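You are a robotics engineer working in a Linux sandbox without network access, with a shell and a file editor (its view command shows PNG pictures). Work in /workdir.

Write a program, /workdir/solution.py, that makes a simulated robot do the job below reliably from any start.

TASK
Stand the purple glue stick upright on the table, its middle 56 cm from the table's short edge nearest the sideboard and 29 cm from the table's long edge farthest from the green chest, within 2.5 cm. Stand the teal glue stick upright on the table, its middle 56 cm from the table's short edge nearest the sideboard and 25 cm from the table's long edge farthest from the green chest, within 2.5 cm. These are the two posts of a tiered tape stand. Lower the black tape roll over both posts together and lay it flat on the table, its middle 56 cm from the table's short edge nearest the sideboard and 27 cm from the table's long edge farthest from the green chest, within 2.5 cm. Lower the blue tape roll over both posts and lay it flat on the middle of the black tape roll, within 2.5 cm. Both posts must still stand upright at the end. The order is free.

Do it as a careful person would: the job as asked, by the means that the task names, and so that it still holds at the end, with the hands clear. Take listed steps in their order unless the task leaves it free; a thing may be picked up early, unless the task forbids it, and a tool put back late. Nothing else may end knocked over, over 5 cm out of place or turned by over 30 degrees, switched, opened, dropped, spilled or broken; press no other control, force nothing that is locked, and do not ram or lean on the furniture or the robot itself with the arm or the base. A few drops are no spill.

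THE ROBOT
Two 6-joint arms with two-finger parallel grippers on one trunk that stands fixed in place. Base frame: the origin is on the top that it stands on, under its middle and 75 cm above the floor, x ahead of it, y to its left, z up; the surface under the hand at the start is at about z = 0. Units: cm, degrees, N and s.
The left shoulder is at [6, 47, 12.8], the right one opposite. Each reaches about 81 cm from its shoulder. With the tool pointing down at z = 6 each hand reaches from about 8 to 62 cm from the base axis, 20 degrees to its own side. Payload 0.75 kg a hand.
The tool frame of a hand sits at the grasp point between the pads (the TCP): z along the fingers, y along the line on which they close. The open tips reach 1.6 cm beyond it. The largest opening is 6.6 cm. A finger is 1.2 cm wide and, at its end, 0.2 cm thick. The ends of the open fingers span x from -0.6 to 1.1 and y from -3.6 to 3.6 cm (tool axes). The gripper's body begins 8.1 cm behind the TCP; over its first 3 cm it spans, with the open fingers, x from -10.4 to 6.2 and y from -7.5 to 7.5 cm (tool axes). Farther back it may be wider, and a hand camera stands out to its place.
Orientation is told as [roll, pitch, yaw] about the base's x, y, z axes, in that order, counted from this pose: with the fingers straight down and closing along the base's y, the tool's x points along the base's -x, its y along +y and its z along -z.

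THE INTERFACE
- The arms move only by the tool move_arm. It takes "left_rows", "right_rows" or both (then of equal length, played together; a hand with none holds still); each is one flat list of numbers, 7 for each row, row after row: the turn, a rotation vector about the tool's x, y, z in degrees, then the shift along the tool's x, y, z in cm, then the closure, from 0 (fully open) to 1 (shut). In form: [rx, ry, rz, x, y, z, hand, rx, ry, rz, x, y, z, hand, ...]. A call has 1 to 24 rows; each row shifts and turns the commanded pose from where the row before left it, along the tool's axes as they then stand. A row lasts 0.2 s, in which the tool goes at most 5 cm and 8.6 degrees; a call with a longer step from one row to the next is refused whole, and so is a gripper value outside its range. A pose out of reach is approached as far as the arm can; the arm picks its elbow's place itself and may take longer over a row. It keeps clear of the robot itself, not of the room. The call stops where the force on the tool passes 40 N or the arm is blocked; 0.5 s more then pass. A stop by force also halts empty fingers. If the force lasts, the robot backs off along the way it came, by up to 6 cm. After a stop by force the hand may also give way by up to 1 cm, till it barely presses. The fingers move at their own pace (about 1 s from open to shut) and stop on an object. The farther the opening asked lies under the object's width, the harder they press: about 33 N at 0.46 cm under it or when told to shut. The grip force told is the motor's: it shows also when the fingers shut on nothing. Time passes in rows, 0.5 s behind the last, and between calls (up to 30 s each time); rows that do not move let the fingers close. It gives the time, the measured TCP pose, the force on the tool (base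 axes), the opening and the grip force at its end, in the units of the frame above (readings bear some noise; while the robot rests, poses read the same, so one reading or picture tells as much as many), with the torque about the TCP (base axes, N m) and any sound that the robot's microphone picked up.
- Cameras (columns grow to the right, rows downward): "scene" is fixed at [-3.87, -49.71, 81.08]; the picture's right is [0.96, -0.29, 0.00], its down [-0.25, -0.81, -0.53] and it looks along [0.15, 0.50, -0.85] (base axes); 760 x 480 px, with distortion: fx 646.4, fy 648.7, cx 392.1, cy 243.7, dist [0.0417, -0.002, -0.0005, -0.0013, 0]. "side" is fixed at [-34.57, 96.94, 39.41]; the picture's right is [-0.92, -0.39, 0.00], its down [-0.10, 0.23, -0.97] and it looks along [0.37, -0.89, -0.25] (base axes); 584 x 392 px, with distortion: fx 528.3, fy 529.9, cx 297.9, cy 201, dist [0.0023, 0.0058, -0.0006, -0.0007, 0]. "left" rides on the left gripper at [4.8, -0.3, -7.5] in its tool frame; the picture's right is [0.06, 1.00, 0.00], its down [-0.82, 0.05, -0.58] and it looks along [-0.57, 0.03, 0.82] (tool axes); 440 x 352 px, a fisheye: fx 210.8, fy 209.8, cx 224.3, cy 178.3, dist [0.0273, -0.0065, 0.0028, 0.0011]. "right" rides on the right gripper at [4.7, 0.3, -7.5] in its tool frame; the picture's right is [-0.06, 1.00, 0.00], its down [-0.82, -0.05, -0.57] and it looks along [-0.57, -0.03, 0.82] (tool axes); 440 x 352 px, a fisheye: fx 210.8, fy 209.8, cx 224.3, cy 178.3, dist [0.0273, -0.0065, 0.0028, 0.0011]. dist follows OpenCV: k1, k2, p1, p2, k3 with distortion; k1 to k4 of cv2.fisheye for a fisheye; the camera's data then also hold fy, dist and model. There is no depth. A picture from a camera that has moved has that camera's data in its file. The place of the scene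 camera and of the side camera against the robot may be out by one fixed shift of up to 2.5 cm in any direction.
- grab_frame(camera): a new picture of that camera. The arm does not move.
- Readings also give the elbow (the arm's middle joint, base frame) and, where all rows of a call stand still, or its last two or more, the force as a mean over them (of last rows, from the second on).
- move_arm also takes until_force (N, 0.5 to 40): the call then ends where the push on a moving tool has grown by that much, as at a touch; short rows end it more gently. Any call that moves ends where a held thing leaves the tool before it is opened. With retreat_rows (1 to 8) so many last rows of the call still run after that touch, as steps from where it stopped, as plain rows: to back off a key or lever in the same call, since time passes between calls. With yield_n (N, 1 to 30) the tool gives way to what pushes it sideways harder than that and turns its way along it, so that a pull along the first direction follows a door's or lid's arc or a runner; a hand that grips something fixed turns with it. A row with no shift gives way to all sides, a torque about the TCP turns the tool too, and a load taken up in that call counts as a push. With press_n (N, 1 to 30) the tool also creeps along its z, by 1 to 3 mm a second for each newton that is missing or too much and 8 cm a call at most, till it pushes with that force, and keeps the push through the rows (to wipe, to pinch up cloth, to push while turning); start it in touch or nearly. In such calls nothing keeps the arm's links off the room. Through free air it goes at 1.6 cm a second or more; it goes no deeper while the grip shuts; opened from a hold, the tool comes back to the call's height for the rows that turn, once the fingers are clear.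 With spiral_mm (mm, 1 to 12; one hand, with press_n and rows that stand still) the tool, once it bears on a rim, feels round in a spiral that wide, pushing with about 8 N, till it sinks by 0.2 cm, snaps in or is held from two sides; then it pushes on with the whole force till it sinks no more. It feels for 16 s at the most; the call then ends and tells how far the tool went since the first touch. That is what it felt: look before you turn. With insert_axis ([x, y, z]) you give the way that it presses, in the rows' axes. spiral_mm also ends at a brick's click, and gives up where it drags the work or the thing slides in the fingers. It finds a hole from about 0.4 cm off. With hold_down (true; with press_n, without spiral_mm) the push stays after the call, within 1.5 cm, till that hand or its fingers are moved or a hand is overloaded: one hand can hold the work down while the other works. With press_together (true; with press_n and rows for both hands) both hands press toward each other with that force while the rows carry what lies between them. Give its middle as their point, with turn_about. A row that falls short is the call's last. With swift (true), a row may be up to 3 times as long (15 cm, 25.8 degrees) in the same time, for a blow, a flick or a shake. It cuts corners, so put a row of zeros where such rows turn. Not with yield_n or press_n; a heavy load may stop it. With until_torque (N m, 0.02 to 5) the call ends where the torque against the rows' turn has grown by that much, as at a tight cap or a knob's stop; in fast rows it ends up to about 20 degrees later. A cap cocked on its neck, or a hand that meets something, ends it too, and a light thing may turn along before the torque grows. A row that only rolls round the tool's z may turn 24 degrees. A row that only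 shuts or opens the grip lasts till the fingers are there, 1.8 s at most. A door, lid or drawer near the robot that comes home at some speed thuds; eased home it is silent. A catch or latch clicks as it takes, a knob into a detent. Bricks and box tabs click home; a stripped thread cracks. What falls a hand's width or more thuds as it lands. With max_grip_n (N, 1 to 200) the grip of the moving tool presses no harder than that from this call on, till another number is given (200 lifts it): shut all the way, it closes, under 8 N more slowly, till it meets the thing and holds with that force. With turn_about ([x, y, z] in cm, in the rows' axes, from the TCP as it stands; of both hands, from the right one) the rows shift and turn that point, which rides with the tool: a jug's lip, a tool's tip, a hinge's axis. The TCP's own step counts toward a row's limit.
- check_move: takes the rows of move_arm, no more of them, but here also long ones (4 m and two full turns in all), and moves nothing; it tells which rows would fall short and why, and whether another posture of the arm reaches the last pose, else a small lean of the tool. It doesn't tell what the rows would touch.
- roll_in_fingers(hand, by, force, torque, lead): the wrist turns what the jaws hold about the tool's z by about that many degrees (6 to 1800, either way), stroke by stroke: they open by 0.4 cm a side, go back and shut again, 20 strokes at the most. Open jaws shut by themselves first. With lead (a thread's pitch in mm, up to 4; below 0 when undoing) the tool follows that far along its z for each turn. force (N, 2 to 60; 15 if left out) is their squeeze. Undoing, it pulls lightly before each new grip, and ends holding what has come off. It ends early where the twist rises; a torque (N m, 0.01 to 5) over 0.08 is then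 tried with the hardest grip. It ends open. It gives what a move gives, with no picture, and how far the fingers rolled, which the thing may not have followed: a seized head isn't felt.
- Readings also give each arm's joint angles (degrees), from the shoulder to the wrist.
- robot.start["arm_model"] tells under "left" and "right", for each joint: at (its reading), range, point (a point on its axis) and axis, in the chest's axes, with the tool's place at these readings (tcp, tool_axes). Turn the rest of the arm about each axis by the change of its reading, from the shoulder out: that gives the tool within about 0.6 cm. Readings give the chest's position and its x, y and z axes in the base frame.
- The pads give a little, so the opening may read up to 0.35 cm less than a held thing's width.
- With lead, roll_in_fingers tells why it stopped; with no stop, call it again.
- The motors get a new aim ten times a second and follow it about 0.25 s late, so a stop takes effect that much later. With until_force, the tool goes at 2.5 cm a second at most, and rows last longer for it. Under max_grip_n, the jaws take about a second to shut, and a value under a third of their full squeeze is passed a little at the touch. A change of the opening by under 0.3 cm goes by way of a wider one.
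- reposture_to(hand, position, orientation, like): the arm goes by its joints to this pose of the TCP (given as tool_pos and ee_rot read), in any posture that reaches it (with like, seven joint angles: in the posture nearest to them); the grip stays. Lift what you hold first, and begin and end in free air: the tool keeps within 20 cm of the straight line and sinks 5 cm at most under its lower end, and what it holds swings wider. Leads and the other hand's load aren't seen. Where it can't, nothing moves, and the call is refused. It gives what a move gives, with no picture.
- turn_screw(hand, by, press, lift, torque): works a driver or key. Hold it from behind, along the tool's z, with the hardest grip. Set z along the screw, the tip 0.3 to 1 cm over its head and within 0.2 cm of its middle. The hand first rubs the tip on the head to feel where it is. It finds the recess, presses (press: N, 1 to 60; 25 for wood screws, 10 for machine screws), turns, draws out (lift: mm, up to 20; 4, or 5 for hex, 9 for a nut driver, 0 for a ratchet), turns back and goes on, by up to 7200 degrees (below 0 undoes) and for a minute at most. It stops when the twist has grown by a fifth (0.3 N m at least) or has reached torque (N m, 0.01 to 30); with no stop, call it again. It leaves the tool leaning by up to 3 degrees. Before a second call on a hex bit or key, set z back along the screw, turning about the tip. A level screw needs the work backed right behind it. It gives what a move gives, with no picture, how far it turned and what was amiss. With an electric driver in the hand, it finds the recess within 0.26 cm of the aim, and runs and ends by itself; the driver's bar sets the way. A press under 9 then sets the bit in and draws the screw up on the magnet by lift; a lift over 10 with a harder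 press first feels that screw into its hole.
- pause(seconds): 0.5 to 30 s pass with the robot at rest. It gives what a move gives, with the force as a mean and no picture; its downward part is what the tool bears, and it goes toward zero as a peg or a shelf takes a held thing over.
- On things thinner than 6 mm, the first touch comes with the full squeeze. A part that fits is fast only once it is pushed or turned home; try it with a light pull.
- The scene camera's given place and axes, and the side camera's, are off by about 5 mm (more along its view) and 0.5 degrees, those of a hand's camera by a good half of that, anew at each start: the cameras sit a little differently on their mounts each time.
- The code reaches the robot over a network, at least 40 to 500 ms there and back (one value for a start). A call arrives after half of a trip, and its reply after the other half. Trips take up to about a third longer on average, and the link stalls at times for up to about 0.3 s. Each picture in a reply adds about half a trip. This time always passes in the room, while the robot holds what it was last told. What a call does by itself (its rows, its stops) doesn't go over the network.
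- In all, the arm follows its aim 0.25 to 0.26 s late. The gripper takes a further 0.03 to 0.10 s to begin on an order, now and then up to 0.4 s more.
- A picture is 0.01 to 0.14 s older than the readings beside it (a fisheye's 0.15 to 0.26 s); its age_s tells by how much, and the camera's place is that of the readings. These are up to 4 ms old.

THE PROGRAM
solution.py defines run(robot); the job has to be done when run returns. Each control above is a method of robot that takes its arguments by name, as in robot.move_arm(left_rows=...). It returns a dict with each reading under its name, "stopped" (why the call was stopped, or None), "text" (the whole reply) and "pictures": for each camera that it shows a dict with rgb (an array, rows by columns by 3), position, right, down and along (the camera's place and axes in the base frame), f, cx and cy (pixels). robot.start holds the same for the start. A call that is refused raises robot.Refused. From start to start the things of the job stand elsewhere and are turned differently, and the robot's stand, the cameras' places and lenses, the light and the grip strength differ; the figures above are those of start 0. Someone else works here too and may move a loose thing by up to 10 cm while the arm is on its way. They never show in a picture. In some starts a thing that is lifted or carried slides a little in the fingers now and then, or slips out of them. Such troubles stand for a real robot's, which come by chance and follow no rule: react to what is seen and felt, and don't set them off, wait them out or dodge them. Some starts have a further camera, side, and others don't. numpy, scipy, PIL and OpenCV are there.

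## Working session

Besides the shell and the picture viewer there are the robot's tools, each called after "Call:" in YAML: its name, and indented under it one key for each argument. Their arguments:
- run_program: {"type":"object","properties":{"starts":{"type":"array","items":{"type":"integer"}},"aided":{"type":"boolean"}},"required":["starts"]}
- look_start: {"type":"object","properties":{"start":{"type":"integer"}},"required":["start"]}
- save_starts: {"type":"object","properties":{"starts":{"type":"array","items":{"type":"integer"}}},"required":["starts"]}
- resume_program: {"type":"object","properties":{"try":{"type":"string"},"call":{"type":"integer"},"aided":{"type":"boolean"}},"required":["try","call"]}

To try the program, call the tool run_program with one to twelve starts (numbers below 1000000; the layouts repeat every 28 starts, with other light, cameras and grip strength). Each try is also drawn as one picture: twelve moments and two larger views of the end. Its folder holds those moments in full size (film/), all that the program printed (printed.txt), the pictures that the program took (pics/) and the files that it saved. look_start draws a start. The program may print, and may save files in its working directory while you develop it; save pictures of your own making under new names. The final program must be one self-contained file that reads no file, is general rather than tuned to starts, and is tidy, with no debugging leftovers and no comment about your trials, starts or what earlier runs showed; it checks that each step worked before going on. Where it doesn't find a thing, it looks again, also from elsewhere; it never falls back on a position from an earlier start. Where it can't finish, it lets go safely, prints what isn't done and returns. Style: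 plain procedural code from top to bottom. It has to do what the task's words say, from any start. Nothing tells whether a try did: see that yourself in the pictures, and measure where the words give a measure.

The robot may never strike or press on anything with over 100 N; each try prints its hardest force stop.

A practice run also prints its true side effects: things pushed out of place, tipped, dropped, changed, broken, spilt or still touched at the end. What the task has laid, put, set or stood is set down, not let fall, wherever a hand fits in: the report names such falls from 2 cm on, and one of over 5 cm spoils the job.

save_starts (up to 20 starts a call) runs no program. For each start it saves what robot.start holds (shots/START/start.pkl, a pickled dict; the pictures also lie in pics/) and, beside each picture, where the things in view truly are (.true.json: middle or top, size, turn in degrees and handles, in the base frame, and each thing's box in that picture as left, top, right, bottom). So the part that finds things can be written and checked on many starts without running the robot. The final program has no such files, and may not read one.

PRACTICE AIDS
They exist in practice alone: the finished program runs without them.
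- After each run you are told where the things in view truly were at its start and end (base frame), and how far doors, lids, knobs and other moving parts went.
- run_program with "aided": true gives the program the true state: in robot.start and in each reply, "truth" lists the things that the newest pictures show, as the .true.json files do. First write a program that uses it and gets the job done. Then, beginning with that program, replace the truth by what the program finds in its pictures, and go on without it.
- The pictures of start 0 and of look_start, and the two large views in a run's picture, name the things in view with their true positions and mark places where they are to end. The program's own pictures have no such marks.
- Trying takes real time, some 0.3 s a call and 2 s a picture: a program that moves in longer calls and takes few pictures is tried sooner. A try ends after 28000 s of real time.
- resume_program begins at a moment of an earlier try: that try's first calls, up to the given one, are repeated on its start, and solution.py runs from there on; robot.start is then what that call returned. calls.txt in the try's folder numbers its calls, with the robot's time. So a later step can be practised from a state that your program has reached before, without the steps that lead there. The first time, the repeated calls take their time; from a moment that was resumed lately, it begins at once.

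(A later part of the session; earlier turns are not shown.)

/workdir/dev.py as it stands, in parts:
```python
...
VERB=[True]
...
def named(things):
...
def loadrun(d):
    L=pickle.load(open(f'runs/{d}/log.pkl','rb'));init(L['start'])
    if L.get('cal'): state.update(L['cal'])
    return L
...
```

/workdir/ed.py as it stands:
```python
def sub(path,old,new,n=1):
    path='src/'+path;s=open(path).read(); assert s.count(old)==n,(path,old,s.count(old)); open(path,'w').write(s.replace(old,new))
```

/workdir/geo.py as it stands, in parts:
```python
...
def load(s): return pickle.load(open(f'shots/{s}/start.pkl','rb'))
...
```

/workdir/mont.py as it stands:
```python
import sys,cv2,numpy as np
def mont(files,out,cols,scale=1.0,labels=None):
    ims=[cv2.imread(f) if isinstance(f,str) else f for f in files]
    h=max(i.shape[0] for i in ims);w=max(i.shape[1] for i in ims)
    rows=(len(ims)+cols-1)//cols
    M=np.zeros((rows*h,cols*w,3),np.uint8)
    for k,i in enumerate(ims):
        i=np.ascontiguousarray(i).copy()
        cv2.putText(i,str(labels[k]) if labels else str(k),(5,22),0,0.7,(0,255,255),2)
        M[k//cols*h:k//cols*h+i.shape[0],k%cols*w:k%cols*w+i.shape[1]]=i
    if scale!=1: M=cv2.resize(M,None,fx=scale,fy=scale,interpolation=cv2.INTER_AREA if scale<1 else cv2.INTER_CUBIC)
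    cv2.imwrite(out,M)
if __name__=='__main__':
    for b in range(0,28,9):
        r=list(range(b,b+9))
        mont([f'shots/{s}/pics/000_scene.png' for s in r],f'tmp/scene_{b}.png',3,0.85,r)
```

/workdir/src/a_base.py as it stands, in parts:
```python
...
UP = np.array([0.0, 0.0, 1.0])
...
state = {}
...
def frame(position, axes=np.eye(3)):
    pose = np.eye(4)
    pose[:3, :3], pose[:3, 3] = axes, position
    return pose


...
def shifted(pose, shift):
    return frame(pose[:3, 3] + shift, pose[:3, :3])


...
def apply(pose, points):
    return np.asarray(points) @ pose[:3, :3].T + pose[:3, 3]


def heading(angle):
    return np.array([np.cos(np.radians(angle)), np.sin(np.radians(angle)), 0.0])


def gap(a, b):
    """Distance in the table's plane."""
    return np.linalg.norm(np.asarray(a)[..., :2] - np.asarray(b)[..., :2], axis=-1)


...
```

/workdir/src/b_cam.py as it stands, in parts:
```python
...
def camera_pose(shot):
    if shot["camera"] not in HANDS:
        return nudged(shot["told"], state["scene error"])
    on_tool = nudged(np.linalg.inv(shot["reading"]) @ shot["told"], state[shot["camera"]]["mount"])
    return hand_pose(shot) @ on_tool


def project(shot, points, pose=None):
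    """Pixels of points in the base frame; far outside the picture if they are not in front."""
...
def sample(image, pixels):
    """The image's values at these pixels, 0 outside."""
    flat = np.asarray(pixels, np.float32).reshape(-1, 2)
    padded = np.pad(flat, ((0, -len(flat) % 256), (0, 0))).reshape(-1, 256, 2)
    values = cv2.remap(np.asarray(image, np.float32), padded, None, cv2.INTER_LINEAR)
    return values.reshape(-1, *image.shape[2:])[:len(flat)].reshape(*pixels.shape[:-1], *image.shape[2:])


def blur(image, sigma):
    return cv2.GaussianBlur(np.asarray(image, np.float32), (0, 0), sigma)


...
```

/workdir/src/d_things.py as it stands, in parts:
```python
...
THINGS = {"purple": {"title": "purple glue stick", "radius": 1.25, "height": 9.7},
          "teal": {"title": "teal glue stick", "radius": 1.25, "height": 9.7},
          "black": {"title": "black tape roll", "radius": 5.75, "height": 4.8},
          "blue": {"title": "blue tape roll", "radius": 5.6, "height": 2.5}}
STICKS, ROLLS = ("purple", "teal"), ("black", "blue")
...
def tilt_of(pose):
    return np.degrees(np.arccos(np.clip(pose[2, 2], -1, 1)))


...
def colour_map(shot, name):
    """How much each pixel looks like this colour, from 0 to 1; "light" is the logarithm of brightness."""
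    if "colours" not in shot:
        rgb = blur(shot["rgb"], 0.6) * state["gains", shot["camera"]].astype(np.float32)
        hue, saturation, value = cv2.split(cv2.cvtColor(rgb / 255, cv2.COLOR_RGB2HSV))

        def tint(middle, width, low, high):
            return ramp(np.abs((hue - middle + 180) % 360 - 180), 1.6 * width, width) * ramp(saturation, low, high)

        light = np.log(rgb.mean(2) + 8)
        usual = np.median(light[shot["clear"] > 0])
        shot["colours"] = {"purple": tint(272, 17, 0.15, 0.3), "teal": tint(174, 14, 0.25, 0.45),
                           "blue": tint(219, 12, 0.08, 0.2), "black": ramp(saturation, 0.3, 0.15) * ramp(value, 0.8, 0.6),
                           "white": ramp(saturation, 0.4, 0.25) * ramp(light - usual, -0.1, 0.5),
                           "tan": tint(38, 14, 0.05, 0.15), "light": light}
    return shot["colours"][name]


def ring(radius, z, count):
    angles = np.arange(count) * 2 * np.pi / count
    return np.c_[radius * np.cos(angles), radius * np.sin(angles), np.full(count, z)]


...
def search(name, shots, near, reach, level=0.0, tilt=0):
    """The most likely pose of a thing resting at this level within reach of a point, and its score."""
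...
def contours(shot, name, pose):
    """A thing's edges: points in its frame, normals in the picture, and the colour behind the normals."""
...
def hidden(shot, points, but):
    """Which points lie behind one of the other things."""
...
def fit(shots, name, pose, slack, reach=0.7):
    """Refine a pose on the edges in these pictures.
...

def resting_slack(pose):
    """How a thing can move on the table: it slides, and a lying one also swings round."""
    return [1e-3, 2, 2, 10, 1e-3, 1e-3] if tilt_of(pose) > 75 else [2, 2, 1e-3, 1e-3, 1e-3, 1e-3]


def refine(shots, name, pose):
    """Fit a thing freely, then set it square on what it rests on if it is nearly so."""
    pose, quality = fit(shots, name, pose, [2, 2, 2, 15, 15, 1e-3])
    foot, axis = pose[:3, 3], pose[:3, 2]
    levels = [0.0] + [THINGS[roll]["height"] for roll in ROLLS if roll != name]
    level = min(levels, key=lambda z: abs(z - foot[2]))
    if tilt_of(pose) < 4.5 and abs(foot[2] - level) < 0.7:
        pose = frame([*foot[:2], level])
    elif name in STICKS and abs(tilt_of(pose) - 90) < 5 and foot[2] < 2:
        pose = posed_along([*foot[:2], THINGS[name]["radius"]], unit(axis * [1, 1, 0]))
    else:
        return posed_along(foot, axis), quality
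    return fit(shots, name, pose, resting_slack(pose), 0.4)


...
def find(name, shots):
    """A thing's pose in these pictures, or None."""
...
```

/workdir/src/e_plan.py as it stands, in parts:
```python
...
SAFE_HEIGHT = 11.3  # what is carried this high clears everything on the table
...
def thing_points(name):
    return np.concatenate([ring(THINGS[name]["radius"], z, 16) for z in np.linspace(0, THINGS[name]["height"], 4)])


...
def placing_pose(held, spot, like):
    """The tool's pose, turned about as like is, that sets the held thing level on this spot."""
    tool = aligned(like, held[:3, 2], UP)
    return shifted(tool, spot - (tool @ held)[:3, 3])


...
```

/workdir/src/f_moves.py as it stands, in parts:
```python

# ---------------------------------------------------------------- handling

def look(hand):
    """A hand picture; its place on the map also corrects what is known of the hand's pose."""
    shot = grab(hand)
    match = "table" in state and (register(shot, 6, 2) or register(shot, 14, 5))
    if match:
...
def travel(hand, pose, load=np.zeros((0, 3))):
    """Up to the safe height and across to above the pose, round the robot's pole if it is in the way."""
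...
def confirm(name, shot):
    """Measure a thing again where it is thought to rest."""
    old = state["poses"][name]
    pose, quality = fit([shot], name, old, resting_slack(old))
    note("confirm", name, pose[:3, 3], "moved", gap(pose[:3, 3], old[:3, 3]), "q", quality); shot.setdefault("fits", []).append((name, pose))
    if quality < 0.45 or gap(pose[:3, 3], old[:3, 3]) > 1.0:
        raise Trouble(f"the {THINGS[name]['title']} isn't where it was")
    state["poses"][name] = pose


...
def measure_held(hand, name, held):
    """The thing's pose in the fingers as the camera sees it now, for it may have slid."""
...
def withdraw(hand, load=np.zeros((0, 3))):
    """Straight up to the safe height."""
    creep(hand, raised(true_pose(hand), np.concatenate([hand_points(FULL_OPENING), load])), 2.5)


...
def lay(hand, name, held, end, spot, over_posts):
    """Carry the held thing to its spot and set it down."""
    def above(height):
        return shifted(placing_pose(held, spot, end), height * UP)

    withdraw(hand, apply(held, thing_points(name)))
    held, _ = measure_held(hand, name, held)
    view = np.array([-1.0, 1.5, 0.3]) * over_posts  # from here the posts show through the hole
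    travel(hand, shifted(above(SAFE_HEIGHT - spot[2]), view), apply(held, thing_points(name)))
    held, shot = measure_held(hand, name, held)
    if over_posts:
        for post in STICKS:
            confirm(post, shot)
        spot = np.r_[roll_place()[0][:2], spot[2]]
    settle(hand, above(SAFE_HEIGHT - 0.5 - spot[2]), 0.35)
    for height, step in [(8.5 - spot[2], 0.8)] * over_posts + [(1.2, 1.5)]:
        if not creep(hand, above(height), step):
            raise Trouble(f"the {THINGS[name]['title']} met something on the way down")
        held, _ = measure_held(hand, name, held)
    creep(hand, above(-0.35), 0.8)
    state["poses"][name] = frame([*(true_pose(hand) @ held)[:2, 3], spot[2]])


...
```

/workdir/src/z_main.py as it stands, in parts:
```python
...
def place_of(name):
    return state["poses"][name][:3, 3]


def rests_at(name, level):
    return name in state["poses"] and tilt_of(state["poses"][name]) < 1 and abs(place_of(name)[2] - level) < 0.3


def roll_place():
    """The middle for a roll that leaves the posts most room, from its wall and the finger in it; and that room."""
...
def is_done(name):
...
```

View /workdir/tmp/a.png

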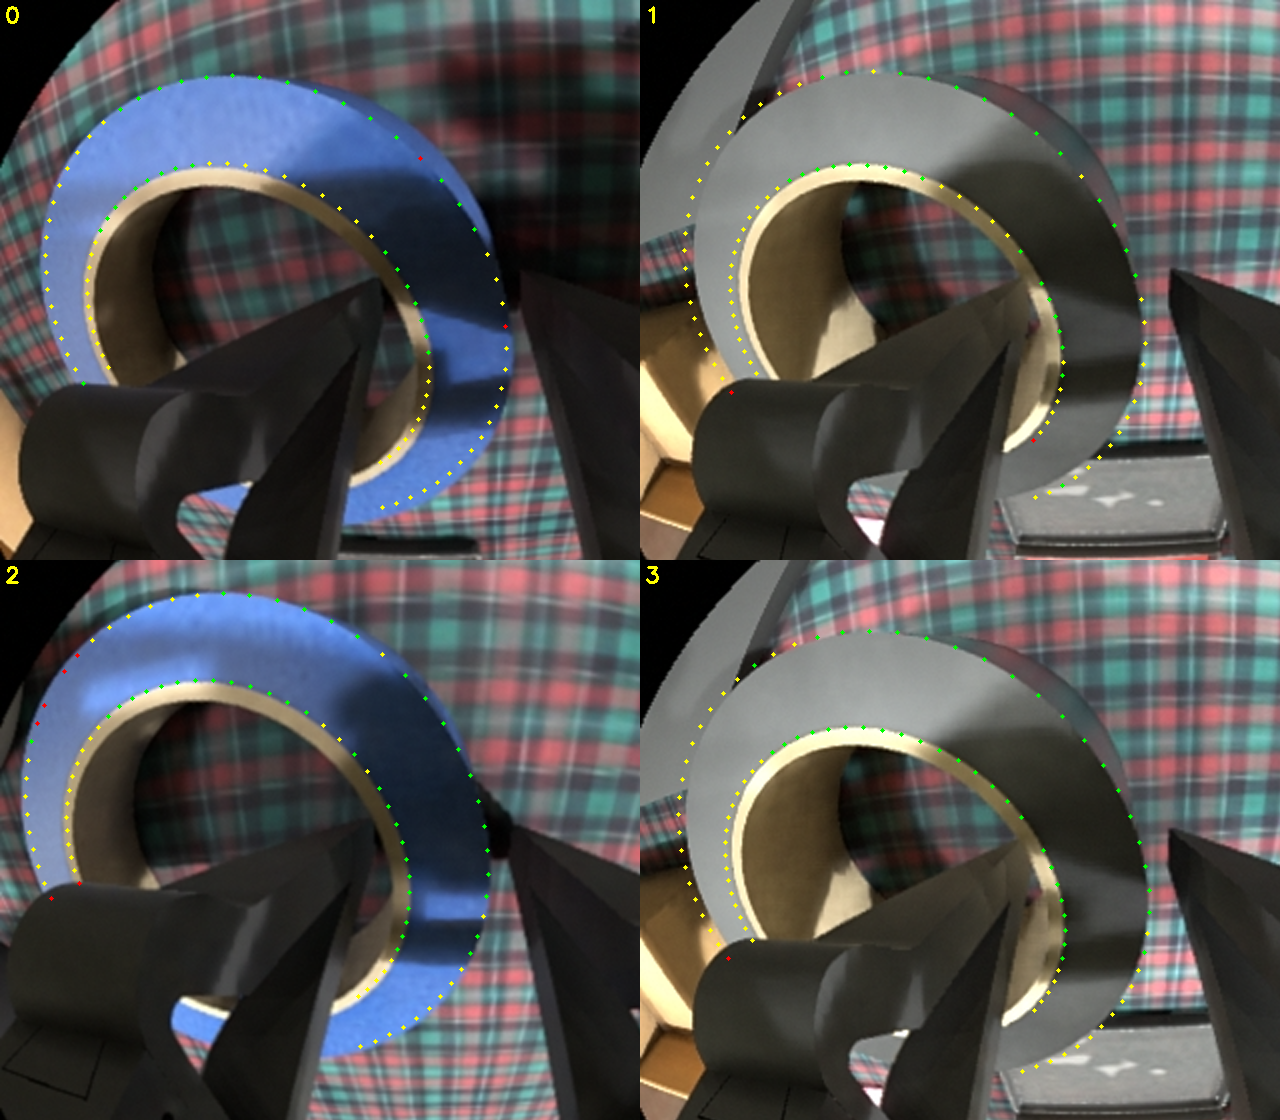

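```bash
cd /workdir && cat > t12.py <<'E'
import sys
from dev import *
for d,k in (('008_start9',62),('008_start9',139),('008_start14',55),('008_start0',47),('008_start14',46)):
    L=loadrun(d); s=L['keep'][k]; F=dict(s['fits']); roll=[n for n in F if n in ROLLS][0]
    base={n:L['cal']['poses'][n] for n in STICKS}
    mid=(base['teal'][:3,3]+base['purple'][:3,3])/2+[0,1.2,0]
    print(d,k,roll,s['camera'],'offset now',F[roll][:3,3]-mid)
    for dx in (-4,-3,-2,-1,0,1,2):
        row=[]
        for dy in (-9,-8,-7,-6,0,1,2,3,4):
            sh=mid+[dx,dy,11.3]-F[roll][:3,3]
            t=dict(s);t['pose']=shifted(s['pose'],sh); state['poses']={**base,roll:shifted(F[roll],sh)}
            c=[]
            for n in STICKS:
                pts,_,_=contours(t,n,base[n])[0]; P=apply(base[n],pts)
                c.append(int(((sample(t['clear'],project(t,P))>.9)&~hidden(t,P,n)).sum()))
            row.append('%2d/%2d'%tuple(c))
        print('%3d'%dx,' '.join(row))
E
python3 t12.py
```

```text
008_start9 62 black right offset now [-1.08  1.29 12.1 ]
 -4  0/25  0/16  0/ 9  0/ 0  0/24  0/36  0/40  0/34  3/34
 -3  0/37  0/24  0/15  0/ 0  0/29  1/42  4/57  7/47  8/37
 -2  0/48  0/30  0/23  0/ 5  7/37 12/44 16/50 15/44 14/35
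 -1 11/60  5/45  3/32  0/17 14/28 25/35 29/38 24/27 26/20
  0 22/60 11/53  9/36  0/23 23/17 33/23 47/21 47/18 38/14
  1 37/60 19/60 16/42  6/29 36/ 8 43/12 51/11 47/10 36/ 6
  2 51/60 36/60 23/52 16/37 28/ 0 35/ 0 38/ 0 28/ 0 20/ 0
008_start9 139 blue left offset now [-1.    1.15 10.68]
 -4  0/15  1/ 6  1/ 0  0/ 0  0/31  0/36  0/40  0/35  2/33
 -3  0/23  0/16  0/ 1  0/ 0  0/43  1/49  3/53  6/46  8/37
 -2  0/31  0/24  0/15  0/ 0  4/60  9/60 16/60 13/47 13/36
 -1  1/58  0/34  0/24  0/ 0 17/60 23/60 28/60 24/44 24/33
  0 12/60  7/43  1/30  0/17 32/43 39/49 45/40 46/31 37/25
  1 23/60 15/60 13/37  0/25 54/28 57/27 60/24 48/21 36/16
  2 54/60 28/60 20/47  0/34 60/15 60/15 60/15 44/11 33/ 3
008_start14 55 blue left offset now [-1.06  1.25 10.47]
 -4  0/10  3/ 2  5/ 0  0/ 0  0/20  0/23  0/26  0/26  0/22
 -3  0/20  0/13  0/ 0  0/ 0  0/32  0/35  0/38  0/35  0/32
 -2  0/28  0/21  0/13  0/ 0  0/46  1/50  4/54  5/48  7/38
 -1  0/50  0/31  0/23  0/ 0  9/60 12/60 16/60 18/45 22/35
  0  9/60  4/43  0/31  0/16 23/47 28/59 38/52 33/38 31/28
  1 22/60 13/58 10/38  0/25 42/32 49/31 53/27 45/24 37/20
  2 45/60 27/60 19/47  0/34 60/19 60/20 60/18 45/16 35/10
008_start0 47 black right offset now [-1.01  1.04 11.54]
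 -4  0/25  0/16  0/ 7  0/ 0  0/33  0/38  0/39  0/35  1/32
 -3  0/39  0/23  0/15  0/ 0  0/47  3/51  4/59  6/45  8/36
 -2  2/53  0/32  0/23  0/ 0  9/46 14/60 16/60 13/46 15/36
 -1 13/60  6/42  5/29  0/12 22/38 28/46 30/54 26/44 25/33
  0 28/60 13/48 11/33  0/19 39/28 43/33 52/27 45/24 36/21
  1 45/60 21/60 18/40  0/26 41/18 60/21 60/19 46/16 36/13
  2 54/60 35/60 23/48 12/34 37/ 0 46/ 8 53/ 7 44/ 4 33/ 1
008_start14 46 black right offset now [-0.45  1.13 12.24]
 -4  0/24  0/16  0/ 6  0/ 0  0/40  0/43  1/44  3/39  6/35
 -3  0/32  0/24  0/16  0/ 0  2/54  6/60  9/60 10/46 10/36
 -2  1/59  0/32  0/24  0/ 0 15/49 19/60 19/60 18/46 19/36
 -1 10/60  6/41  0/27  0/ 9 28/40 34/47 34/55 29/44 33/33
  0 21/60 13/48 11/33  0/19 45/28 54/33 56/27 45/24 36/21
  1 48/60 22/60 18/39  0/26 47/18 60/21 60/19 46/17 36/13
  2 56/60 33/60 21/49  0/34 41/ 0 46/ 8 60/ 7 44/ 5 32/ 0
```

```bash
cd /workdir && python3 - <<'E'
from ed import sub
sub('d_things.py','''def resting_slack(pose):
    """How a thing can move on the table: it slides, and a lying one also swings round."""
    return [1e-3, 2, 2, 10, 1e-3, 1e-3] if tilt_of(pose) > 75 else [2, 2, 1e-3, 1e-3, 1e-3, 1e-3]
''','''def fit_resting(shots, name, pose, reach=0.7):
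    """Fit a thing that slides, or swings round if it lies. What seems a change of height is the camera's error."""
    slack = [0.15, 2, 2, 10, 1e-3, 1e-3] if tilt_of(pose) > 75 else [2, 2, 0.15, 1e-3, 1e-3, 1e-3]
    found, quality = fit(shots, name, pose, slack, reach)
    return shifted(found, (pose[2, 3] - found[2, 3]) * UP), quality
''')
sub('d_things.py','''    foot, axis = pose[:3, 3], pose[:3, 2]
    levels = [0.0] + [THINGS[roll]["height"] for roll in ROLLS if roll != name]
    level = min(levels, key=lambda z: abs(z - foot[2]))
    if tilt_of(pose) < 4.5 and abs(foot[2] - level) < 0.7:
        pose = frame([*foot[:2], level])
''','''    foot, axis, top = pose[:3, 3], pose[:3, 2], apply(pose, THINGS[name]["height"] * UP)
    levels = [0.0] + [THINGS[roll]["height"] for roll in ROLLS if roll != name]
    level = min(levels, key=lambda z: abs(z - foot[2]))
    if tilt_of(pose) < (12 if name in STICKS else 6) and abs(foot[2] - level) < 0.8:
        pose = frame([*top[:2], level])
''')
sub('d_things.py','return fit(shots, name, pose, resting_slack(pose), 0.4)','return fit_resting(shots, name, pose, 0.4)')
sub('f_moves.py','pose, quality = fit([shot], name, old, resting_slack(old))','pose, quality = fit_resting([shot], name, old)')
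E
cat > t13.py <<'E'
import sys,re
from dev import *
def presence(shot,name,pose):
    pts=apply(pose,np.concatenate([ring(r,z,10) for r,z in ((0.4,9.7),(0.9,9.7),(0.8,8.5),(0.8,7.5))]))
    px=project(shot,pts); vis=(sample(shot['clear'],px)>.9)&~hidden(shot,pts,name)
    return vis.sum(), sample(colour_map(shot,name),px)[vis].mean() if vis.any() else -1
rng=np.random.default_rng(0)
R={}
for d in sys.argv[1:]:
    L=loadrun(d); last=None; cur={}
    for l in open(f'runs/{d}/notes.txt'):
        m=re.search(r'look (\d+)',l)
        if m: last=int(m.group(1))
        m=re.search(r'(confirm|held) (\w+) .* q ([\d.]+)',l)
        if m:
            s=L['keep'][last]; n=m.group(2); P=dict(s['fits'])[n]; cur[n]=P
            if m.group(1)=='held': continue
            state['poses']=dict(cur)
            p,q=fit_resting([s],n,P)
            a=rng.uniform(0,360); Pf=shifted(P,heading(a)*rng.uniform(2.5,8)); pf,qf=fit_resting([s],n,Pf)
            through=len(s['fits'])>1
            R.setdefault((n,through),[]).append((float(m.group(3)),q,gap(p[:3,3],P[:3,3]),qf)+((*presence(s,n,P),*presence(s,n,Pf)) if n in STICKS else ()))
            s.pop('colours',None)
for k,v in R.items():
    v=np.array(v);print(k,len(v)); o=np.argsort(v[:,1])
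    for j,t in enumerate(['old','new','moved','fake','nvis','pres','fnvis','fpres'][:v.shape[1]]): print('  ',t,v[o,j][:22] if t not in('fake','fpres') else np.sort(v[:,j])[::-1][:12])
E
python3 t13.py 008_start0 008_start3 008_start9 008_start14
```

```text
('purple', False) 16
   old [0.62 0.7  0.71 0.74 0.74 0.77 0.73 0.78 0.79 0.79 0.81 0.82 0.84 0.8  0.84 0.89]
   new [0.67 0.69 0.73 0.74 0.74 0.75 0.76 0.78 0.79 0.79 0.81 0.83 0.84 0.84 0.85 0.87]
   moved [0.04 0.02 0.03 0.02 0.02 0.   0.04 0.04 0.01 0.01 0.   0.02 0.01 0.02 0.02 0.02]
   fake [0.4  0.27 0.25 0.25 0.18 0.18 0.17 0.15 0.11 0.11 0.1  0.  ]
   nvis [40. 40. 40. 40. 40. 40. 40. 40. 40. 40. 40. 40. 40. 40. 40. 40.]
   pres [0.78 0.73 0.88 0.89 0.87 0.84 0.89 0.89 0.89 0.92 0.9  0.95 0.93 0.91 0.9  0.9 ]
   fnvis [ 0. 20. 40. 40. 40.  1. 40.  3.  0. 40. 40.  0. 27. 40. 40.  0.]
   fpres [0.09 0.   0.   0.   0.   0.   0.   0.   0.   0.   0.   0.  ]
('teal', False) 19
   old [0.42 0.44 0.45 0.7  0.72 0.66 0.74 0.76 0.71 0.76 0.74 0.69 0.79 0.84 0.79 0.8  0.8  0.83 0.84]
   new [0.41 0.44 0.44 0.69 0.73 0.73 0.75 0.75 0.76 0.76 0.76 0.77 0.77 0.79 0.8  0.8  0.81 0.83 0.84]
   moved [0.01 0.01 0.02 0.01 0.02 0.05 0.04 0.01 0.03 0.05 0.02 0.02 0.02 0.05 0.04 0.01 0.01 0.05 0.01]
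   fake [0.37 0.33 0.23 0.23 0.2  0.16 0.15 0.14 0.13 0.13 0.12 0.12]
   nvis [40. 40. 40. 40. 40. 40. 40. 40. 40. 40. 40. 40. 40. 40. 40. 40. 40. 40. 40.]
   pres [0.91 0.85 0.9  0.87 0.73 0.83 0.83 0.88 0.89 0.82 0.9  0.79 0.87 0.87 0.95 0.96 0.9  0.89 0.91]
   fnvis [ 0. 22. 40. 31. 40. 20. 40.  0.  0. 40. 36. 40. 40. 19.  0.  0. 40.  0. 31.]
   fpres [0.11 0.1  0.08 0.07 0.05 0.05 0.05 0.04 0.04 0.03 0.03 0.01]
('black', False) 66
   old [0.3  0.76 0.8  0.75 0.83 0.72 0.82 0.82 0.84 0.82 0.81 0.76 0.88 0.86 0.9  0.87 0.74 0.9  0.91 0.9  0.91 0.9 ]
   new [0.36 0.76 0.81 0.82 0.83 0.83 0.83 0.84 0.86 0.87 0.88 0.88 0.88 0.88 0.88 0.88 0.89 0.9  0.9  0.91 0.91 0.91]
   moved [0.03 0.01 0.01 0.02 0.   0.02 0.   0.02 0.02 0.01 0.01 0.02 0.   0.   0.01 0.03 0.02 0.   0.01 0.01 0.01 0.02]
   fake [0.5  0.48 0.48 0.44 0.4  0.39 0.37 0.33 0.33 0.32 0.32 0.31]
('purple', True) 20
   old [0.   0.37 0.53 0.55 0.65 0.65 0.63 0.59 0.67 0.77 0.81 0.85 0.8  0.83 0.89 0.86 0.8  0.91 0.94 1.  ]
   new [0.   0.4  0.53 0.57 0.66 0.67 0.67 0.68 0.7  0.78 0.78 0.78 0.83 0.83 0.85 0.85 0.87 0.89 0.94 1.  ]
   moved [0.   0.03 0.   0.02 0.04 0.07 0.09 0.1  0.04 0.02 0.01 0.01 0.01 0.02 0.1  0.02 0.02 0.03 0.02 0.04]
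   fake [0.35 0.34 0.28 0.   0.   0.   0.   0.   0.   0.   0.   0.  ]
   nvis [ 0.  2.  6. 30. 14. 28. 24. 31.  7. 30. 28. 36. 13.  6. 40. 36. 22. 38. 38. 14.]
   pres [-1.    0.93  0.96  0.43  1.    0.46  0.97  0.38  1.    0.64  0.54  0.82  0.69  0.98  0.68  0.72  0.51  0.84  0.77  0.95]
   fnvis [ 0.  0.  0.  0.  0.  9.  5.  0.  0.  2. 28.  0.  0.  1.  0. 30.  0.  0.  0.  0.]
   fpres [ 0.32  0.    0.    0.    0.    0.   -1.   -1.   -1.   -1.   -1.   -1.  ]
('teal', True) 18
   old [0.   0.   0.   0.33 0.43 0.45 0.48 0.46 0.49 0.49 0.49 0.53 0.62 0.65 0.59 0.7  0.77 0.74]
   new [0.   0.   0.   0.23 0.43 0.47 0.48 0.49 0.49 0.49 0.53 0.58 0.65 0.7  0.73 0.73 0.78 0.78]
   moved [0.   0.   0.   0.01 0.03 0.18 0.04 0.04 0.01 0.02 0.05 0.08 0.11 0.08 0.22 0.1  0.09 0.21]
   fake [0.43 0.33 0.25 0.2  0.19 0.   0.   0.   0.   0.   0.   0.  ]
   nvis [28. 30. 31. 31. 36. 40. 31. 36. 40. 40. 36. 40. 37. 40. 40. 40. 40. 40.]
   pres [0.12 0.12 0.18 0.14 0.19 0.25 0.32 0.26 0.63 0.67 0.4  0.54 0.49 0.82 0.88 0.51 0.78 0.87]
   fnvis [ 0.  9.  0. 16. 40.  0. 22.  0. 16.  0.  0. 23. 38.  2.  0.  0.  2. 26.]
   fpres [ 0.08  0.07  0.07  0.07  0.06  0.06  0.05  0.04  0.03  0.   -1.   -1.  ]
('blue', False) 48
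   old [0.   0.07 0.9  0.66 0.72 0.71 0.96 0.84 0.54 0.49 0.9  0.96 0.97 0.49 0.97 0.32 0.97 0.97 0.95 0.98 0.93 0.98]
   new [0.   0.09 0.92 0.94 0.95 0.96 0.96 0.96 0.96 0.96 0.96 0.96 0.97 0.97 0.97 0.97 0.97 0.97 0.97 0.98 0.98 0.98]
   moved [0.   0.26 0.01 0.01 0.01 0.02 0.01 0.03 0.05 0.07 0.02 0.   0.02 0.01 0.01 0.08 0.01 0.01 0.01 0.   0.02 0.  ]
   fake [1.   1.   0.55 0.4  0.26 0.14 0.11 0.11 0.11 0.11 0.09 0.08]
```

```bash
cd /workdir && cat > t14.py <<'E'
import sys,re
from dev import *
for d in sys.argv[1:]:
    L=loadrun(d)
    for k,s in enumerate(L['keep']):
        F=dict(s.get('fits',[]))
        if 'teal' in F and len(F)>1:
            state['poses']=F
            rgb=blur(s['rgb'],.6)*state['gains',s['camera']].astype(np.float32); hsv=cv2.cvtColor(rgb/255,cv2.COLOR_RGB2HSV)
            out=[]
            for n in STICKS:
                pts=apply(F[n],np.concatenate([ring(r,z,10) for r,z in ((0.4,9.7),(0.9,9.7),(0.8,8.5),(0.8,7.5))]))
                px=project(s,pts); vis=(sample(s['clear'],px)>.9)&~hidden(s,pts,n)
                v=sample(hsv,px)[vis]
                if len(v): out.append((n,np.percentile(v[:,0],[10,50,90]).round(),np.percentile(v[:,1],[10,50,90]),np.median(v[:,2]).round(2)))
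            g=hsv[20:140,260:340].reshape(-1,3); g=g[(g[:,0]>110)&(g[:,0]<220)]
            print(d[4:],k,s['camera'][0],*[x for o in out for x in o],'| cloth',round(len(g)/9600,2),np.percentile(g[:,0],[10,50,90]).round(),np.percentile(g[:,1],[50,90]))
E
python3 t14.py 008_start0 008_start3 008_start9 008_start14
```

```text
start0 47 r purple [275. 294. 304.] [0.18 0.27 0.34] 0.25 teal [146. 151. 162.] [0.32 0.44 0.48] 0.31 | cloth 0.52 [162. 175. 192.] [0.19 0.34]
start0 56 l purple [266. 268. 281.] [0.29 0.42 0.43] 0.52 teal [158. 164. 173.] [0.4  0.47 0.52] 0.32 | cloth 0.52 [165. 177. 195.] [0.19 0.34]
start0 104 l purple [255. 277. 289.] [0.19 0.3  0.35] 0.29 teal [150. 156. 165.] [0.36 0.46 0.5 ] 0.31 | cloth 0.51 [163. 176. 192.] [0.17 0.33]
start0 113 r purple [262. 272. 279.] [0.28 0.31 0.36] 0.27 teal [159. 162. 167.] [0.38 0.48 0.51] 0.38 | cloth 0.54 [164. 176. 194.] [0.2  0.35]
start3 32 r purple [268. 286. 305.] [0.23 0.29 0.37] 0.2 teal [148. 153. 160.] [0.39 0.48 0.51] 0.24 | cloth 0.57 [157. 211. 218.] [0.37 0.53]
start3 54 l purple [265. 269. 275.] [0.33 0.38 0.46] 0.17 teal [154. 163. 168.] [0.41 0.51 0.53] 0.26 | cloth 0.52 [164. 177. 197.] [0.2  0.35]
start3 102 l purple [262. 280. 290.] [0.23 0.32 0.36] 0.26 teal [151. 156. 161.] [0.39 0.48 0.53] 0.27 | cloth 0.49 [163. 176. 193.] [0.19 0.34]
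start3 175 l purple [261. 275. 290.] [0.18 0.32 0.36] 0.26 teal [151. 156. 164.] [0.39 0.47 0.53] 0.25 | cloth 0.49 [162. 176. 194.] [0.19 0.34]
start3 184 r purple [268. 271. 273.] [0.29 0.35 0.38] 0.18 teal [154. 162. 169.] [0.43 0.48 0.54] 0.3 | cloth 0.54 [164. 176. 195.] [0.2  0.35]
start9 32 r purple [266. 278. 298.] [0.25 0.32 0.36] 0.19 teal [142. 150. 157.] [0.33 0.45 0.5 ] 0.26 | cloth 0.48 [139. 170. 186.] [0.21 0.36]
start9 62 r purple [265. 283. 297.] [0.2  0.3  0.35] 0.25 teal [142. 149. 158.] [0.32 0.42 0.49] 0.27 | cloth 0.44 [139. 170. 189.] [0.2  0.35]
start9 79 r purple [277. 293. 304.] [0.2  0.27 0.35] 0.24 teal [145. 150. 155.] [0.33 0.43 0.48] 0.28 | cloth 0.45 [138. 169. 187.] [0.2  0.35]
start9 96 r purple [272. 288. 303.] [0.21 0.29 0.37] 0.22 teal [146. 150. 156.] [0.34 0.44 0.49] 0.24 | cloth 0.46 [136. 168. 184.] [0.21 0.36]
start9 113 r purple [277. 296. 307.] [0.19 0.27 0.33] 0.23 teal [146. 150. 154.] [0.35 0.43 0.48] 0.26 | cloth 0.46 [137. 168. 184.] [0.21 0.36]
start9 130 r purple [262. 281. 296.] [0.21 0.31 0.36] 0.24 teal [148. 153. 159.] [0.35 0.45 0.51] 0.25 | cloth 0.43 [139. 170. 192.] [0.2  0.37]
start9 139 l purple [266. 269. 275.] [0.38 0.45 0.48] 0.22 teal [151. 160. 173.] [0.43 0.5  0.54] 0.19 | cloth 0.54 [167. 178. 197.] [0.2  0.36]
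start14 46 r purple [273. 287. 295.] [0.22 0.29 0.33] 0.32 teal [147. 155. 159.] [0.34 0.44 0.5 ] 0.35 | cloth 0.5 [145. 173. 190.] [0.2  0.35]
start14 102 l purple [272. 276. 282.] [0.29 0.4  0.47] 0.18 teal [148. 160. 169.] [0.37 0.48 0.51] 0.26 | cloth 0.53 [166. 178. 198.] [0.2  0.35]
```

```bash
cd /workdir && python3 - <<'E'
from ed import sub
sub('d_things.py','"purple": tint(272, 17, 0.15, 0.3), "teal": tint(174, 14, 0.25, 0.45)','"purple": tint(278, 21, 0.15, 0.3), "teal": tint(167, 20, 0.27, 0.45)')
E
python3 t13.py 008_start0 008_start3 008_start9 008_start14 | grep -A8 "^('purple\|^('teal" | grep -v "nvis\|moved\|old"; cat t9.py
```

```text
('purple', False) 16
   new [0.69 0.73 0.75 0.76 0.76 0.76 0.78 0.8  0.81 0.82 0.83 0.84 0.84 0.85 0.86 0.91]
   fake [0.4  0.28 0.27 0.25 0.18 0.18 0.17 0.15 0.11 0.11 0.1  0.  ]
   pres [0.82 0.88 0.89 0.83 0.91 0.87 0.92 0.9  0.89 0.88 0.96 0.93 0.93 0.93 0.9  0.9 ]
   fpres [0.09 0.   0.   0.   0.   0.   0.   0.   0.   0.   0.   0.  ]
('teal', False) 19
   new [0.42 0.45 0.49 0.73 0.74 0.75 0.77 0.78 0.78 0.79 0.8  0.8  0.81 0.81 0.83 0.84 0.84 0.84 0.86]
   fake [0.37 0.28 0.23 0.21 0.2  0.18 0.16 0.13 0.11 0.09 0.09 0.  ]
   pres [0.84 0.9  0.89 0.89 0.88 0.82 0.89 0.89 0.9  0.95 0.9  0.99 0.93 0.98 0.93 0.93 0.95 0.92 0.94]
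   fpres [0.11 0.09 0.07 0.06 0.06 0.05 0.04 0.04 0.03 0.02 0.02 0.01]
--
('purple', True) 20
   new [0.   0.37 0.53 0.61 0.66 0.67 0.73 0.78 0.8  0.81 0.83 0.83 0.83 0.83 0.83 0.87 0.87 0.91 0.94 1.  ]
   fake [0.44 0.35 0.24 0.   0.   0.   0.   0.   0.   0.   0.   0.  ]
   pres [-1.    0.93  0.96  0.65  1.    0.97  1.    0.77  0.86  0.71  0.59  0.84  0.98  0.68  0.87  0.73  0.8   0.89  0.82  0.94]
   fpres [ 0.32  0.    0.    0.    0.    0.   -1.   -1.   -1.   -1.   -1.   -1.  ]
('teal', True) 18
   new [0.66 0.74 0.75 0.76 0.76 0.77 0.77 0.78 0.79 0.8  0.8  0.83 0.83 0.85 0.87 0.91 0.94 0.97]
   fake [0.45 0.3  0.24 0.21 0.   0.   0.   0.   0.   0.   0.   0.  ]
   pres [0.86 0.94 0.9  0.78 0.77 0.71 0.91 0.92 0.9  0.92 0.75 0.8  0.81 0.96 0.8  0.92 0.84 0.91]
   fpres [ 0.13  0.07  0.06  0.06  0.05  0.05  0.05  0.03  0.03  0.   -1.   -1.  ]
from dev import *
import sys
exec(open('src/z_main.py').read())
L=pickle.load(open('runs/006_start%s/log.pkl'%sys.argv[1],'rb'));K=L['keep'];init(L['start']);state['poses']={}
S=[K[0]]+K[2:];t0=time.time()
calibrate(S[0],S[1:]);balance_colours(S);state['table']=find_corner(S[1:]);state["goals"] = {name: apply(state["table"], goal) for name, goal in GOALS.items()};print(state['goals'],time.time()-t0)
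for n in THINGS: state['poses'][n]=find(n,S);print(time.time()-t0)
cl=find_clutter(S)
for name in THINGS: cl = cl[gap(cl[:, None], cylinders_of(name)).min(1) > THINGS[name]["radius"] + 3]
state['clutter']=cl;print(time.time()-t0)
im=top_view(S[0],np.s_[:,:])[0][...,::-1].astype(np.uint8).copy()
for p in cl: cv2.circle(im,(int((p[1]-MAP_Y[0])/CELL),int((p[0]-MAP_X[0])/CELL)),2,(0,255,255),-1)
cv2.imwrite('tmp/b.png',np.hstack([im,np.repeat(np.clip(state['agreement']*300,0,255).astype(np.uint8)[...,None],3,2)])[::-1])
for n in THINGS:
    t0=time.time();plan(n,state['goals']['black']);t1=time.time();plan_aside(n);print(t1-t0,time.time()-t1)
for a in range(0,360,60):
    state['poses']['teal']=posed_along([20,-3,1.25],heading(a));t0=time.time();plan_aside('teal');print(time.time()-t0)
```

```bash
cd /workdir && python3 - <<'E'
from ed import sub
sub('f_moves.py','''    withdraw(hand, apply(held, thing_points(name)))
    held, _ = measure_held(hand, name, held)
    view = np.array([-1.0, 1.5, 0.3]) * over_posts  # from here the posts show through the hole
    travel(hand, shifted(above(SAFE_HEIGHT - spot[2]), view), apply(held, thing_points(name)))
    held, shot = measure_held(hand, name, held)
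    if over_posts:
        for post in STICKS:
            confirm(post, shot)
        spot = np.r_[roll_place()[0][:2], spot[2]]
''','''    def load():
        return apply(held, thing_points(name))

    withdraw(hand, load())
    held, _ = measure_held(hand, name, held)
    if over_posts:
        for post in STICKS:
            travel(hand, placing_pose(held, place_of(post) + POST_VIEW, end), load())
            held, shot = measure_held(hand, name, held)
            confirm(post, shot)
        spot = np.r_[roll_place()[0][:2], spot[2]]
    else:
        travel(hand, above(SAFE_HEIGHT - spot[2]), load())
        held, _ = measure_held(hand, name, held)
''')
sub('f_moves.py','''# ---------------------------------------------------------------- handling

''','''# ---------------------------------------------------------------- handling

POST_VIEW = np.array([-0.8, 3.0, SAFE_HEIGHT])  # a roll held here from a post shows it through its hole


''')
sub('f_moves.py','if quality < 0.45 or gap','if quality < (0.5 if name in STICKS else 0.6) or gap')
E
python3 - <<'E'
import pickle
L=pickle.load(open('/workdir/runs/008_start3/log.pkl','rb'))
for s in L['keep']:
    if s['camera']=='scene':
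        print([t for t in s['truth'] if t['name'] in('glue stick','duct tape','masking tape')]);break
E
```

```text
[{'name': 'glue stick', 'centre': [10.5, -18.0, 4.9], 'size': [2.5, 2.4, 9.7], 'yaw': 146.0, 'tilt': 0, 'foot_top_z': [0.0, 9.7]}, {'name': 'glue stick', 'centre': [28.5, 0.2, 4.9], 'size': [2.5, 2.4, 9.7], 'yaw': -171.0, 'tilt': 0, 'foot_top_z': [0.0, 9.7]}, {'name': 'duct tape', 'centre': [15.4, -29.9, 2.4], 'size': [11.5, 11.5, 4.8], 'yaw': 42.0, 'tilt': 0, 'foot_top_z': [0.0, 4.8]}, {'name': 'masking tape', 'centre': [14.8, 10.7, 1.3], 'size': [11.2, 11.2, 2.5], 'yaw': 96.0, 'tilt': 0, 'foot_top_z': [0.0, 2.5]}]
```

```bash
cd /workdir && cat > t15.py <<'E'
# replay the surveys of aided runs
import sys
from dev import *
exec(open('src/z_main.py').read())
VERB[0]=len(sys.argv)>2
L=loadrun(sys.argv[1]);K=L['keep']
for k,s in enumerate(K):
    if s['camera']!='scene': continue
    S=K[k:k+11]; S[0]['pose']=camera_pose(S[0]); T=named(s['truth'])
    state['poses']={}; out=[]; t0=time.time()
    for rep in range(2):
      for name in ("blue", "black", *STICKS):
        if name == "black" and rests_at("blue", 4.8):
            state["poses"][name] = frame(place_of("blue") * [1, 1, 0]); continue
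        p=find(name,S)
        if p is None: out.append(name+' MISSING'); continue
        state['poses'][name]=p; mid=apply(p,THINGS[name]['height']/2*UP)
        e=min((np.array(t['centre'])-mid for t in (T['sticks'] if name in STICKS else [T[name]])),key=np.linalg.norm)
        out.append(f"{name[:3]} {-e} t{tilt_of(p):.0f}")
      out.append('\n     ')
    print(k,*out,'done',is_done('blue'),round(time.time()-t0))
    for x in S: x.pop('colours',None)
E
(python3 t15.py 008_start0; python3 t15.py 008_start9) > tmp/o1 2>&1 & (python3 t15.py 008_start3; python3 t15.py 008_start14) > tmp/o2 2>&1; wait; cat tmp/o1 tmp/o2 | sed 's/  */ /g'
```

```text
0 blu [-0.19 -0.06 -0.05] t0 bla [-0.5 0.11 -0. ] t0 pur [-0.44 -0.06 -0.05] t0 tea [-0.32 -0.08 -0.05] t0 
 blu [-0.19 -0.06 -0.05] t0 bla [-0.5 0.11 -0. ] t0 pur [-0.44 -0.06 -0.05] t0 tea [-0.32 -0.08 -0.05] t0 
 done False 19
31 blu [-0.19 -0.05 -0.05] t0 bla [-0.54 0.07 -0. ] t0 pur [-0.37 -0. -0.05] t0 tea [-0.37 0.01 -0.05] t0 
 blu [-0.19 -0.05 -0.05] t0 bla [-0.54 0.07 -0. ] t0 pur [-0.37 -0.01 -0.05] t0 tea [-0.37 0.01 -0.05] t0 
 done False 21
60 blu [-0.42 -0. -0.05] t0 pur [-0.34 -0.02 -0.05] t0 tea [-0.38 0.03 -0.05] t0 
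 blu [-0.42 -0. -0.05] t0 pur [-0.34 -0.02 -0.05] t0 tea [-0.38 0.07 -0.05] t0 
 done True 23
88 blu [-0.52 0.01 -0.05] t0 bla [-0.31 -0.13 -0. ] t0 pur [-0.36 -0.02 -0.05] t0 tea [-0.37 0.02 -0.05] t0 
 blu [-0.52 0.01 -0.05] t0 bla [-0.31 -0.13 -0. ] t0 pur [-0.36 -0.02 -0.05] t0 tea [-0.37 0.02 -0.05] t0 
 done False 20
117 blu [-0.36 0.01 -0.05] t0 pur [-0.37 0.02 -0.05] t0 tea [-0.35 0.02 -0.05] t0 
 blu [-0.36 0.01 -0.05] t0 pur [-0.37 0.02 -0.05] t0 tea [-0.35 0.02 -0.05] t0 
 done True 21
0 blu [ 0.59 -0.1 -0.05] t0 bla [ 0.53 -0.11 -0. ] t0 pur [ 0.62 -0.11 -0.05] t0 tea [ 0.57 -0.1 -0.05] t0 
 blu [ 0.59 -0.1 -0.05] t0 bla [ 0.53 -0.11 -0. ] t0 pur [ 0.61 -0.1 -0.05] t0 tea [ 0.57 -0.1 -0.05] t0 
 done False 22
33 blu [ 0.59 -0.1 -0.05] t0 bla [ 0.58 -0.1 -0. ] t0 pur [ 0.62 -0.14 -0.05] t0 tea [ 0.61 -0.15 -0.05] t0 
 blu [ 0.6 -0.1 -0.05] t0 bla [ 0.58 -0.1 -0. ] t0 pur [ 0.62 -0.14 -0.05] t0 tea [ 0.61 -0.15 -0.05] t0 
 done False 21
46 blu [ 0.6 -0.1 -0.05] t0 bla [ 0.54 -0.18 -0. ] t0 pur [ 0.6 -0.14 -0.05] t0 tea [ 0.6 -0.17 -0.05] t0 
 blu [ 0.6 -0.1 -0.05] t0 bla [ 0.54 -0.18 -0. ] t0 pur [ 0.6 -0.14 -0.05] t0 tea [ 0.6 -0.17 -0.05] t0 
 done False 22
63 blu [ 0.59 -0.11 -0.05] t0 bla [ 0.53 -0.12 -0. ] t0 pur [ 0.59 -0.14 -0.05] t0 tea [ 0.59 -0.17 -0.05] t0 
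 blu [ 0.59 -0.11 -0.05] t0 bla [ 0.53 -0.12 -0. ] t0 pur [ 0.59 -0.14 -0.05] t0 tea [ 0.59 -0.17 -0.05] t0 
 done False 22
80 blu [ 0.6 -0.1 -0.05] t0 bla [ 0.51 -0.14 -0. ] t0 pur [ 0.59 -0.12 -0.05] t0 tea [ 0.59 -0.15 -0.05] t0 
 blu [ 0.59 -0.11 -0.05] t0 bla [ 0.51 -0.14 -0. ] t0 pur [ 0.6 -0.12 -0.05] t0 tea [ 0.59 -0.15 -0.05] t0 
 done False 19
97 blu [ 0.6 -0.08 -0.05] t0 bla [ 0.52 -0.18 -0. ] t0 pur [ 0.6 -0.14 -0.05] t0 tea [ 0.6 -0.17 -0.05] t0 
 blu [ 0.6 -0.08 -0.05] t0 bla [ 0.53 -0.18 -0. ] t0 pur [ 0.6 -0.14 -0.05] t0 tea [ 0.6 -0.17 -0.05] t0 
 done False 15
114 blu [ 0.58 -0.11 -0.05] t0 bla [ 0.57 -0.12 -0. ] t0 pur [ 0.6 -0.11 -0.05] t0 tea [ 0.59 -0.16 -0.05] t0 
 blu [ 0.58 -0.11 -0.05] t0 bla [ 0.57 -0.12 -0. ] t0 pur [ 0.6 -0.11 -0.05] t0 tea [ 0.6 -0.16 -0.05] t0 
 done False 16
143 blu [ 0.58 -0.09 -0.05] t0 pur [ 0.61 -0.13 -0.05] t0 tea [ 0.64 -0.16 -0.05] t0 
 blu [ 0.58 -0.08 -0.05] t0 pur [ 0.61 -0.13 -0.05] t0 tea [ 0.64 -0.16 -0.05] t0 
 done True 17
0 blu [ 0.19 -0.11 -0.05] t0 bla [ 0.37 -0.02 -0. ] t0 pur [ 0.36 -0.07 -0.05] t0 tea [ 0.26 -0. -0.05] t0 
 blu [ 0.19 -0.11 -0.05] t0 bla [ 0.37 -0.02 -0. ] t0 pur [ 0.36 -0.07 -0.05] t0 tea [ 0.26 -0. -0.05] t0 
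 done False 25
38 blu [ 0.19 -0.14 -0.05] t0 bla [ 0.23 -0.12 -0. ] t0 pur [ 0.29 -0.07 -0.05] t0 tea [ 0.26 -0.06 -0.05] t0 
 blu [ 0.19 -0.14 -0.05] t0 bla [ 0.23 -0.12 -0. ] t0 pur [ 0.29 -0.07 -0.05] t0 tea [ 0.25 -0.06 -0.05] t0 
 done False 22
58 blu [ 0.25 -0.06 -0.05] t0 pur [ 0.35 -0.08 -0.05] t0 tea [ 0.3 -0.09 -0.05] t0 
 blu [ 0.25 -0.06 -0.05] t0 pur [ 0.35 -0.08 -0.05] t0 tea [ 0.3 -0.09 -0.05] t0 
 done True 23
86 blu [ 0.31 -0.01 -0.05] t0 bla [ 0.19 -0.06 -0. ] t0 pur [ 0.3 -0.08 -0.05] t0 tea [ 0.26 -0.05 -0.05] t0 
 blu [ 0.31 -0. -0.05] t0 bla [ 0.19 -0.06 -0. ] t0 pur [ 0.3 -0.08 -0.05] t0 tea [ 0.26 -0.05 -0.05] t0 
 done False 20
109 blu [ 0.31 -0.03 -0.05] t0 bla [ 0.3 -0.11 -0. ] t0 pur [ 0.28 -0.06 -0.05] t0 tea [ 0.27 -0.04 -0.05] t0 
 blu [ 0.31 -0.03 -0.05] t0 bla [ 0.3 -0.11 -0. ] t0 pur [ 0.28 -0.06 -0.05] t0 tea [ 0.26 -0.04 -0.05] t0 
 done False 22
124 blu [ 0.31 -0.01 -0.05] t0 bla [ 0.3 -0.13 -0. ] t0 pur [ 0.31 -0.1 -0.05] t0 tea [ 0.26 -0.09 -0.05] t0 
 blu [ 0.31 -0.01 -0.05] t0 bla [ 0.3 -0.13 -0. ] t0 pur [ 0.31 -0.1 -0.05] t0 tea [ 0.27 -0.09 -0.05] t0 
 done False 22
144 blu [ 0.3 0.03 -0.05] t0 bla [ 0.14 0.02 -0. ] t0 pur [ 0.3 -0.08 -0.05] t0 tea [ 0.25 -0.04 -0.05] t0 
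 blu [ 0.3 0.03 -0.05] t0 bla [ 0.14 0.02 -0. ] t0 pur [ 0.3 -0.08 -0.05] t0 tea [ 0.25 -0.04 -0.05] t0 
 done False 21
159 blu [ 0.29 -0. -0.05] t0 bla [ 0.13 -0.01 -0. ] t0 pur [ 0.29 -0.09 -0.05] t0 tea [ 0.27 -0.05 -0.05] t0 
 blu [ 0.29 -0. -0.05] t0 bla [ 0.13 -0.01 -0. ] t0 pur [ 0.29 -0.09 -0.05] t0 tea [ 0.27 -0.05 -0.05] t0 
 done False 21
188 blu [ 0.29 -0.03 -0.05] t0 pur [ 0.34 -0.08 -0.05] t0 tea [ 0.27 -0.05 -0.05] t0 
 blu [ 0.29 -0.03 -0.05] t0 pur [ 0.34 -0.08 -0.05] t0 tea [ 0.27 -0.07 -0.05] t0 
 done True 22
0 blu [ 0.09 0.02 -0.05] t0 bla [-0.09 0.14 -0. ] t0 pur [ 0.01 0.05 -0.05] t0 tea [ 0.07 0.05 -0.05] t0 
 blu [ 0.1 0.02 -0.05] t0 bla [-0.09 0.13 -0. ] t0 pur [ 0.01 0.05 -0.05] t0 tea [ 0.07 0.05 -0.05] t0 
 done False 17
30 blu [ 0.13 0.05 -0.05] t0 bla [-0.08 0.08 -0. ] t0 pur [ 0.05 0.03 -0.05] t0 tea [ 0.05 0.01 -0.05] t0 
 blu [ 0.13 0.05 -0.05] t0 bla [-0.08 0.08 -0. ] t0 pur [ 0.05 0.03 -0.05] t0 tea [ 0.05 0.01 -0.05] t0 
 done False 14
56 blu [ 0.17 0.07 -0.05] t0 bla [-0.02 -0.03 -0. ] t0 pur [ 0.04 0.04 -0.05] t0 tea [ 0.06 -0.04 -0.05] t0 
 blu [ 0.16 0.07 -0.05] t0 bla [-0.02 -0.03 -0. ] t0 pur [ 0.04 0.04 -0.05] t0 tea [ 0.06 -0.04 -0.05] t0 
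 done False 18
69 blu [ 0.1 0.05 -0.05] t0 bla [-0.04 -0.03 -0. ] t0 pur [ 0.01 0.03 -0.05] t0 tea [ 0.03 0.01 -0.05] t0 
 blu [ 0.09 0.05 -0.05] t0 bla [-0.04 -0.02 -0. ] t0 pur [ 0.01 0.03 -0.05] t0 tea [ 0.03 0.01 -0.05] t0 
 done False 16
86 blu [ 0.09 0.04 -0.05] t0 bla [-0.03 -0.03 -0. ] t0 pur [ 0.04 0.02 -0.05] t0 tea [ 0.03 0. -0.05] t0 
 blu [ 0.09 0.04 -0.05] t0 bla [-0.03 -0.03 -0. ] t0 pur [ 0.04 0.02 -0.05] t0 tea [ 0.03 0. -0.05] t0 
 done False 15
106 blu [-0. -0.01 -0.05] t0 pur [ 0.06 0.03 -0.05] t0 tea [ 0.08 -0.02 -0.05] t0 
 blu [ 0. -0.01 -0.05] t0 pur [ 0.06 0.03 -0.05] t0 tea [ 0.07 -0.03 -0.05] t0 
 done True 15
```

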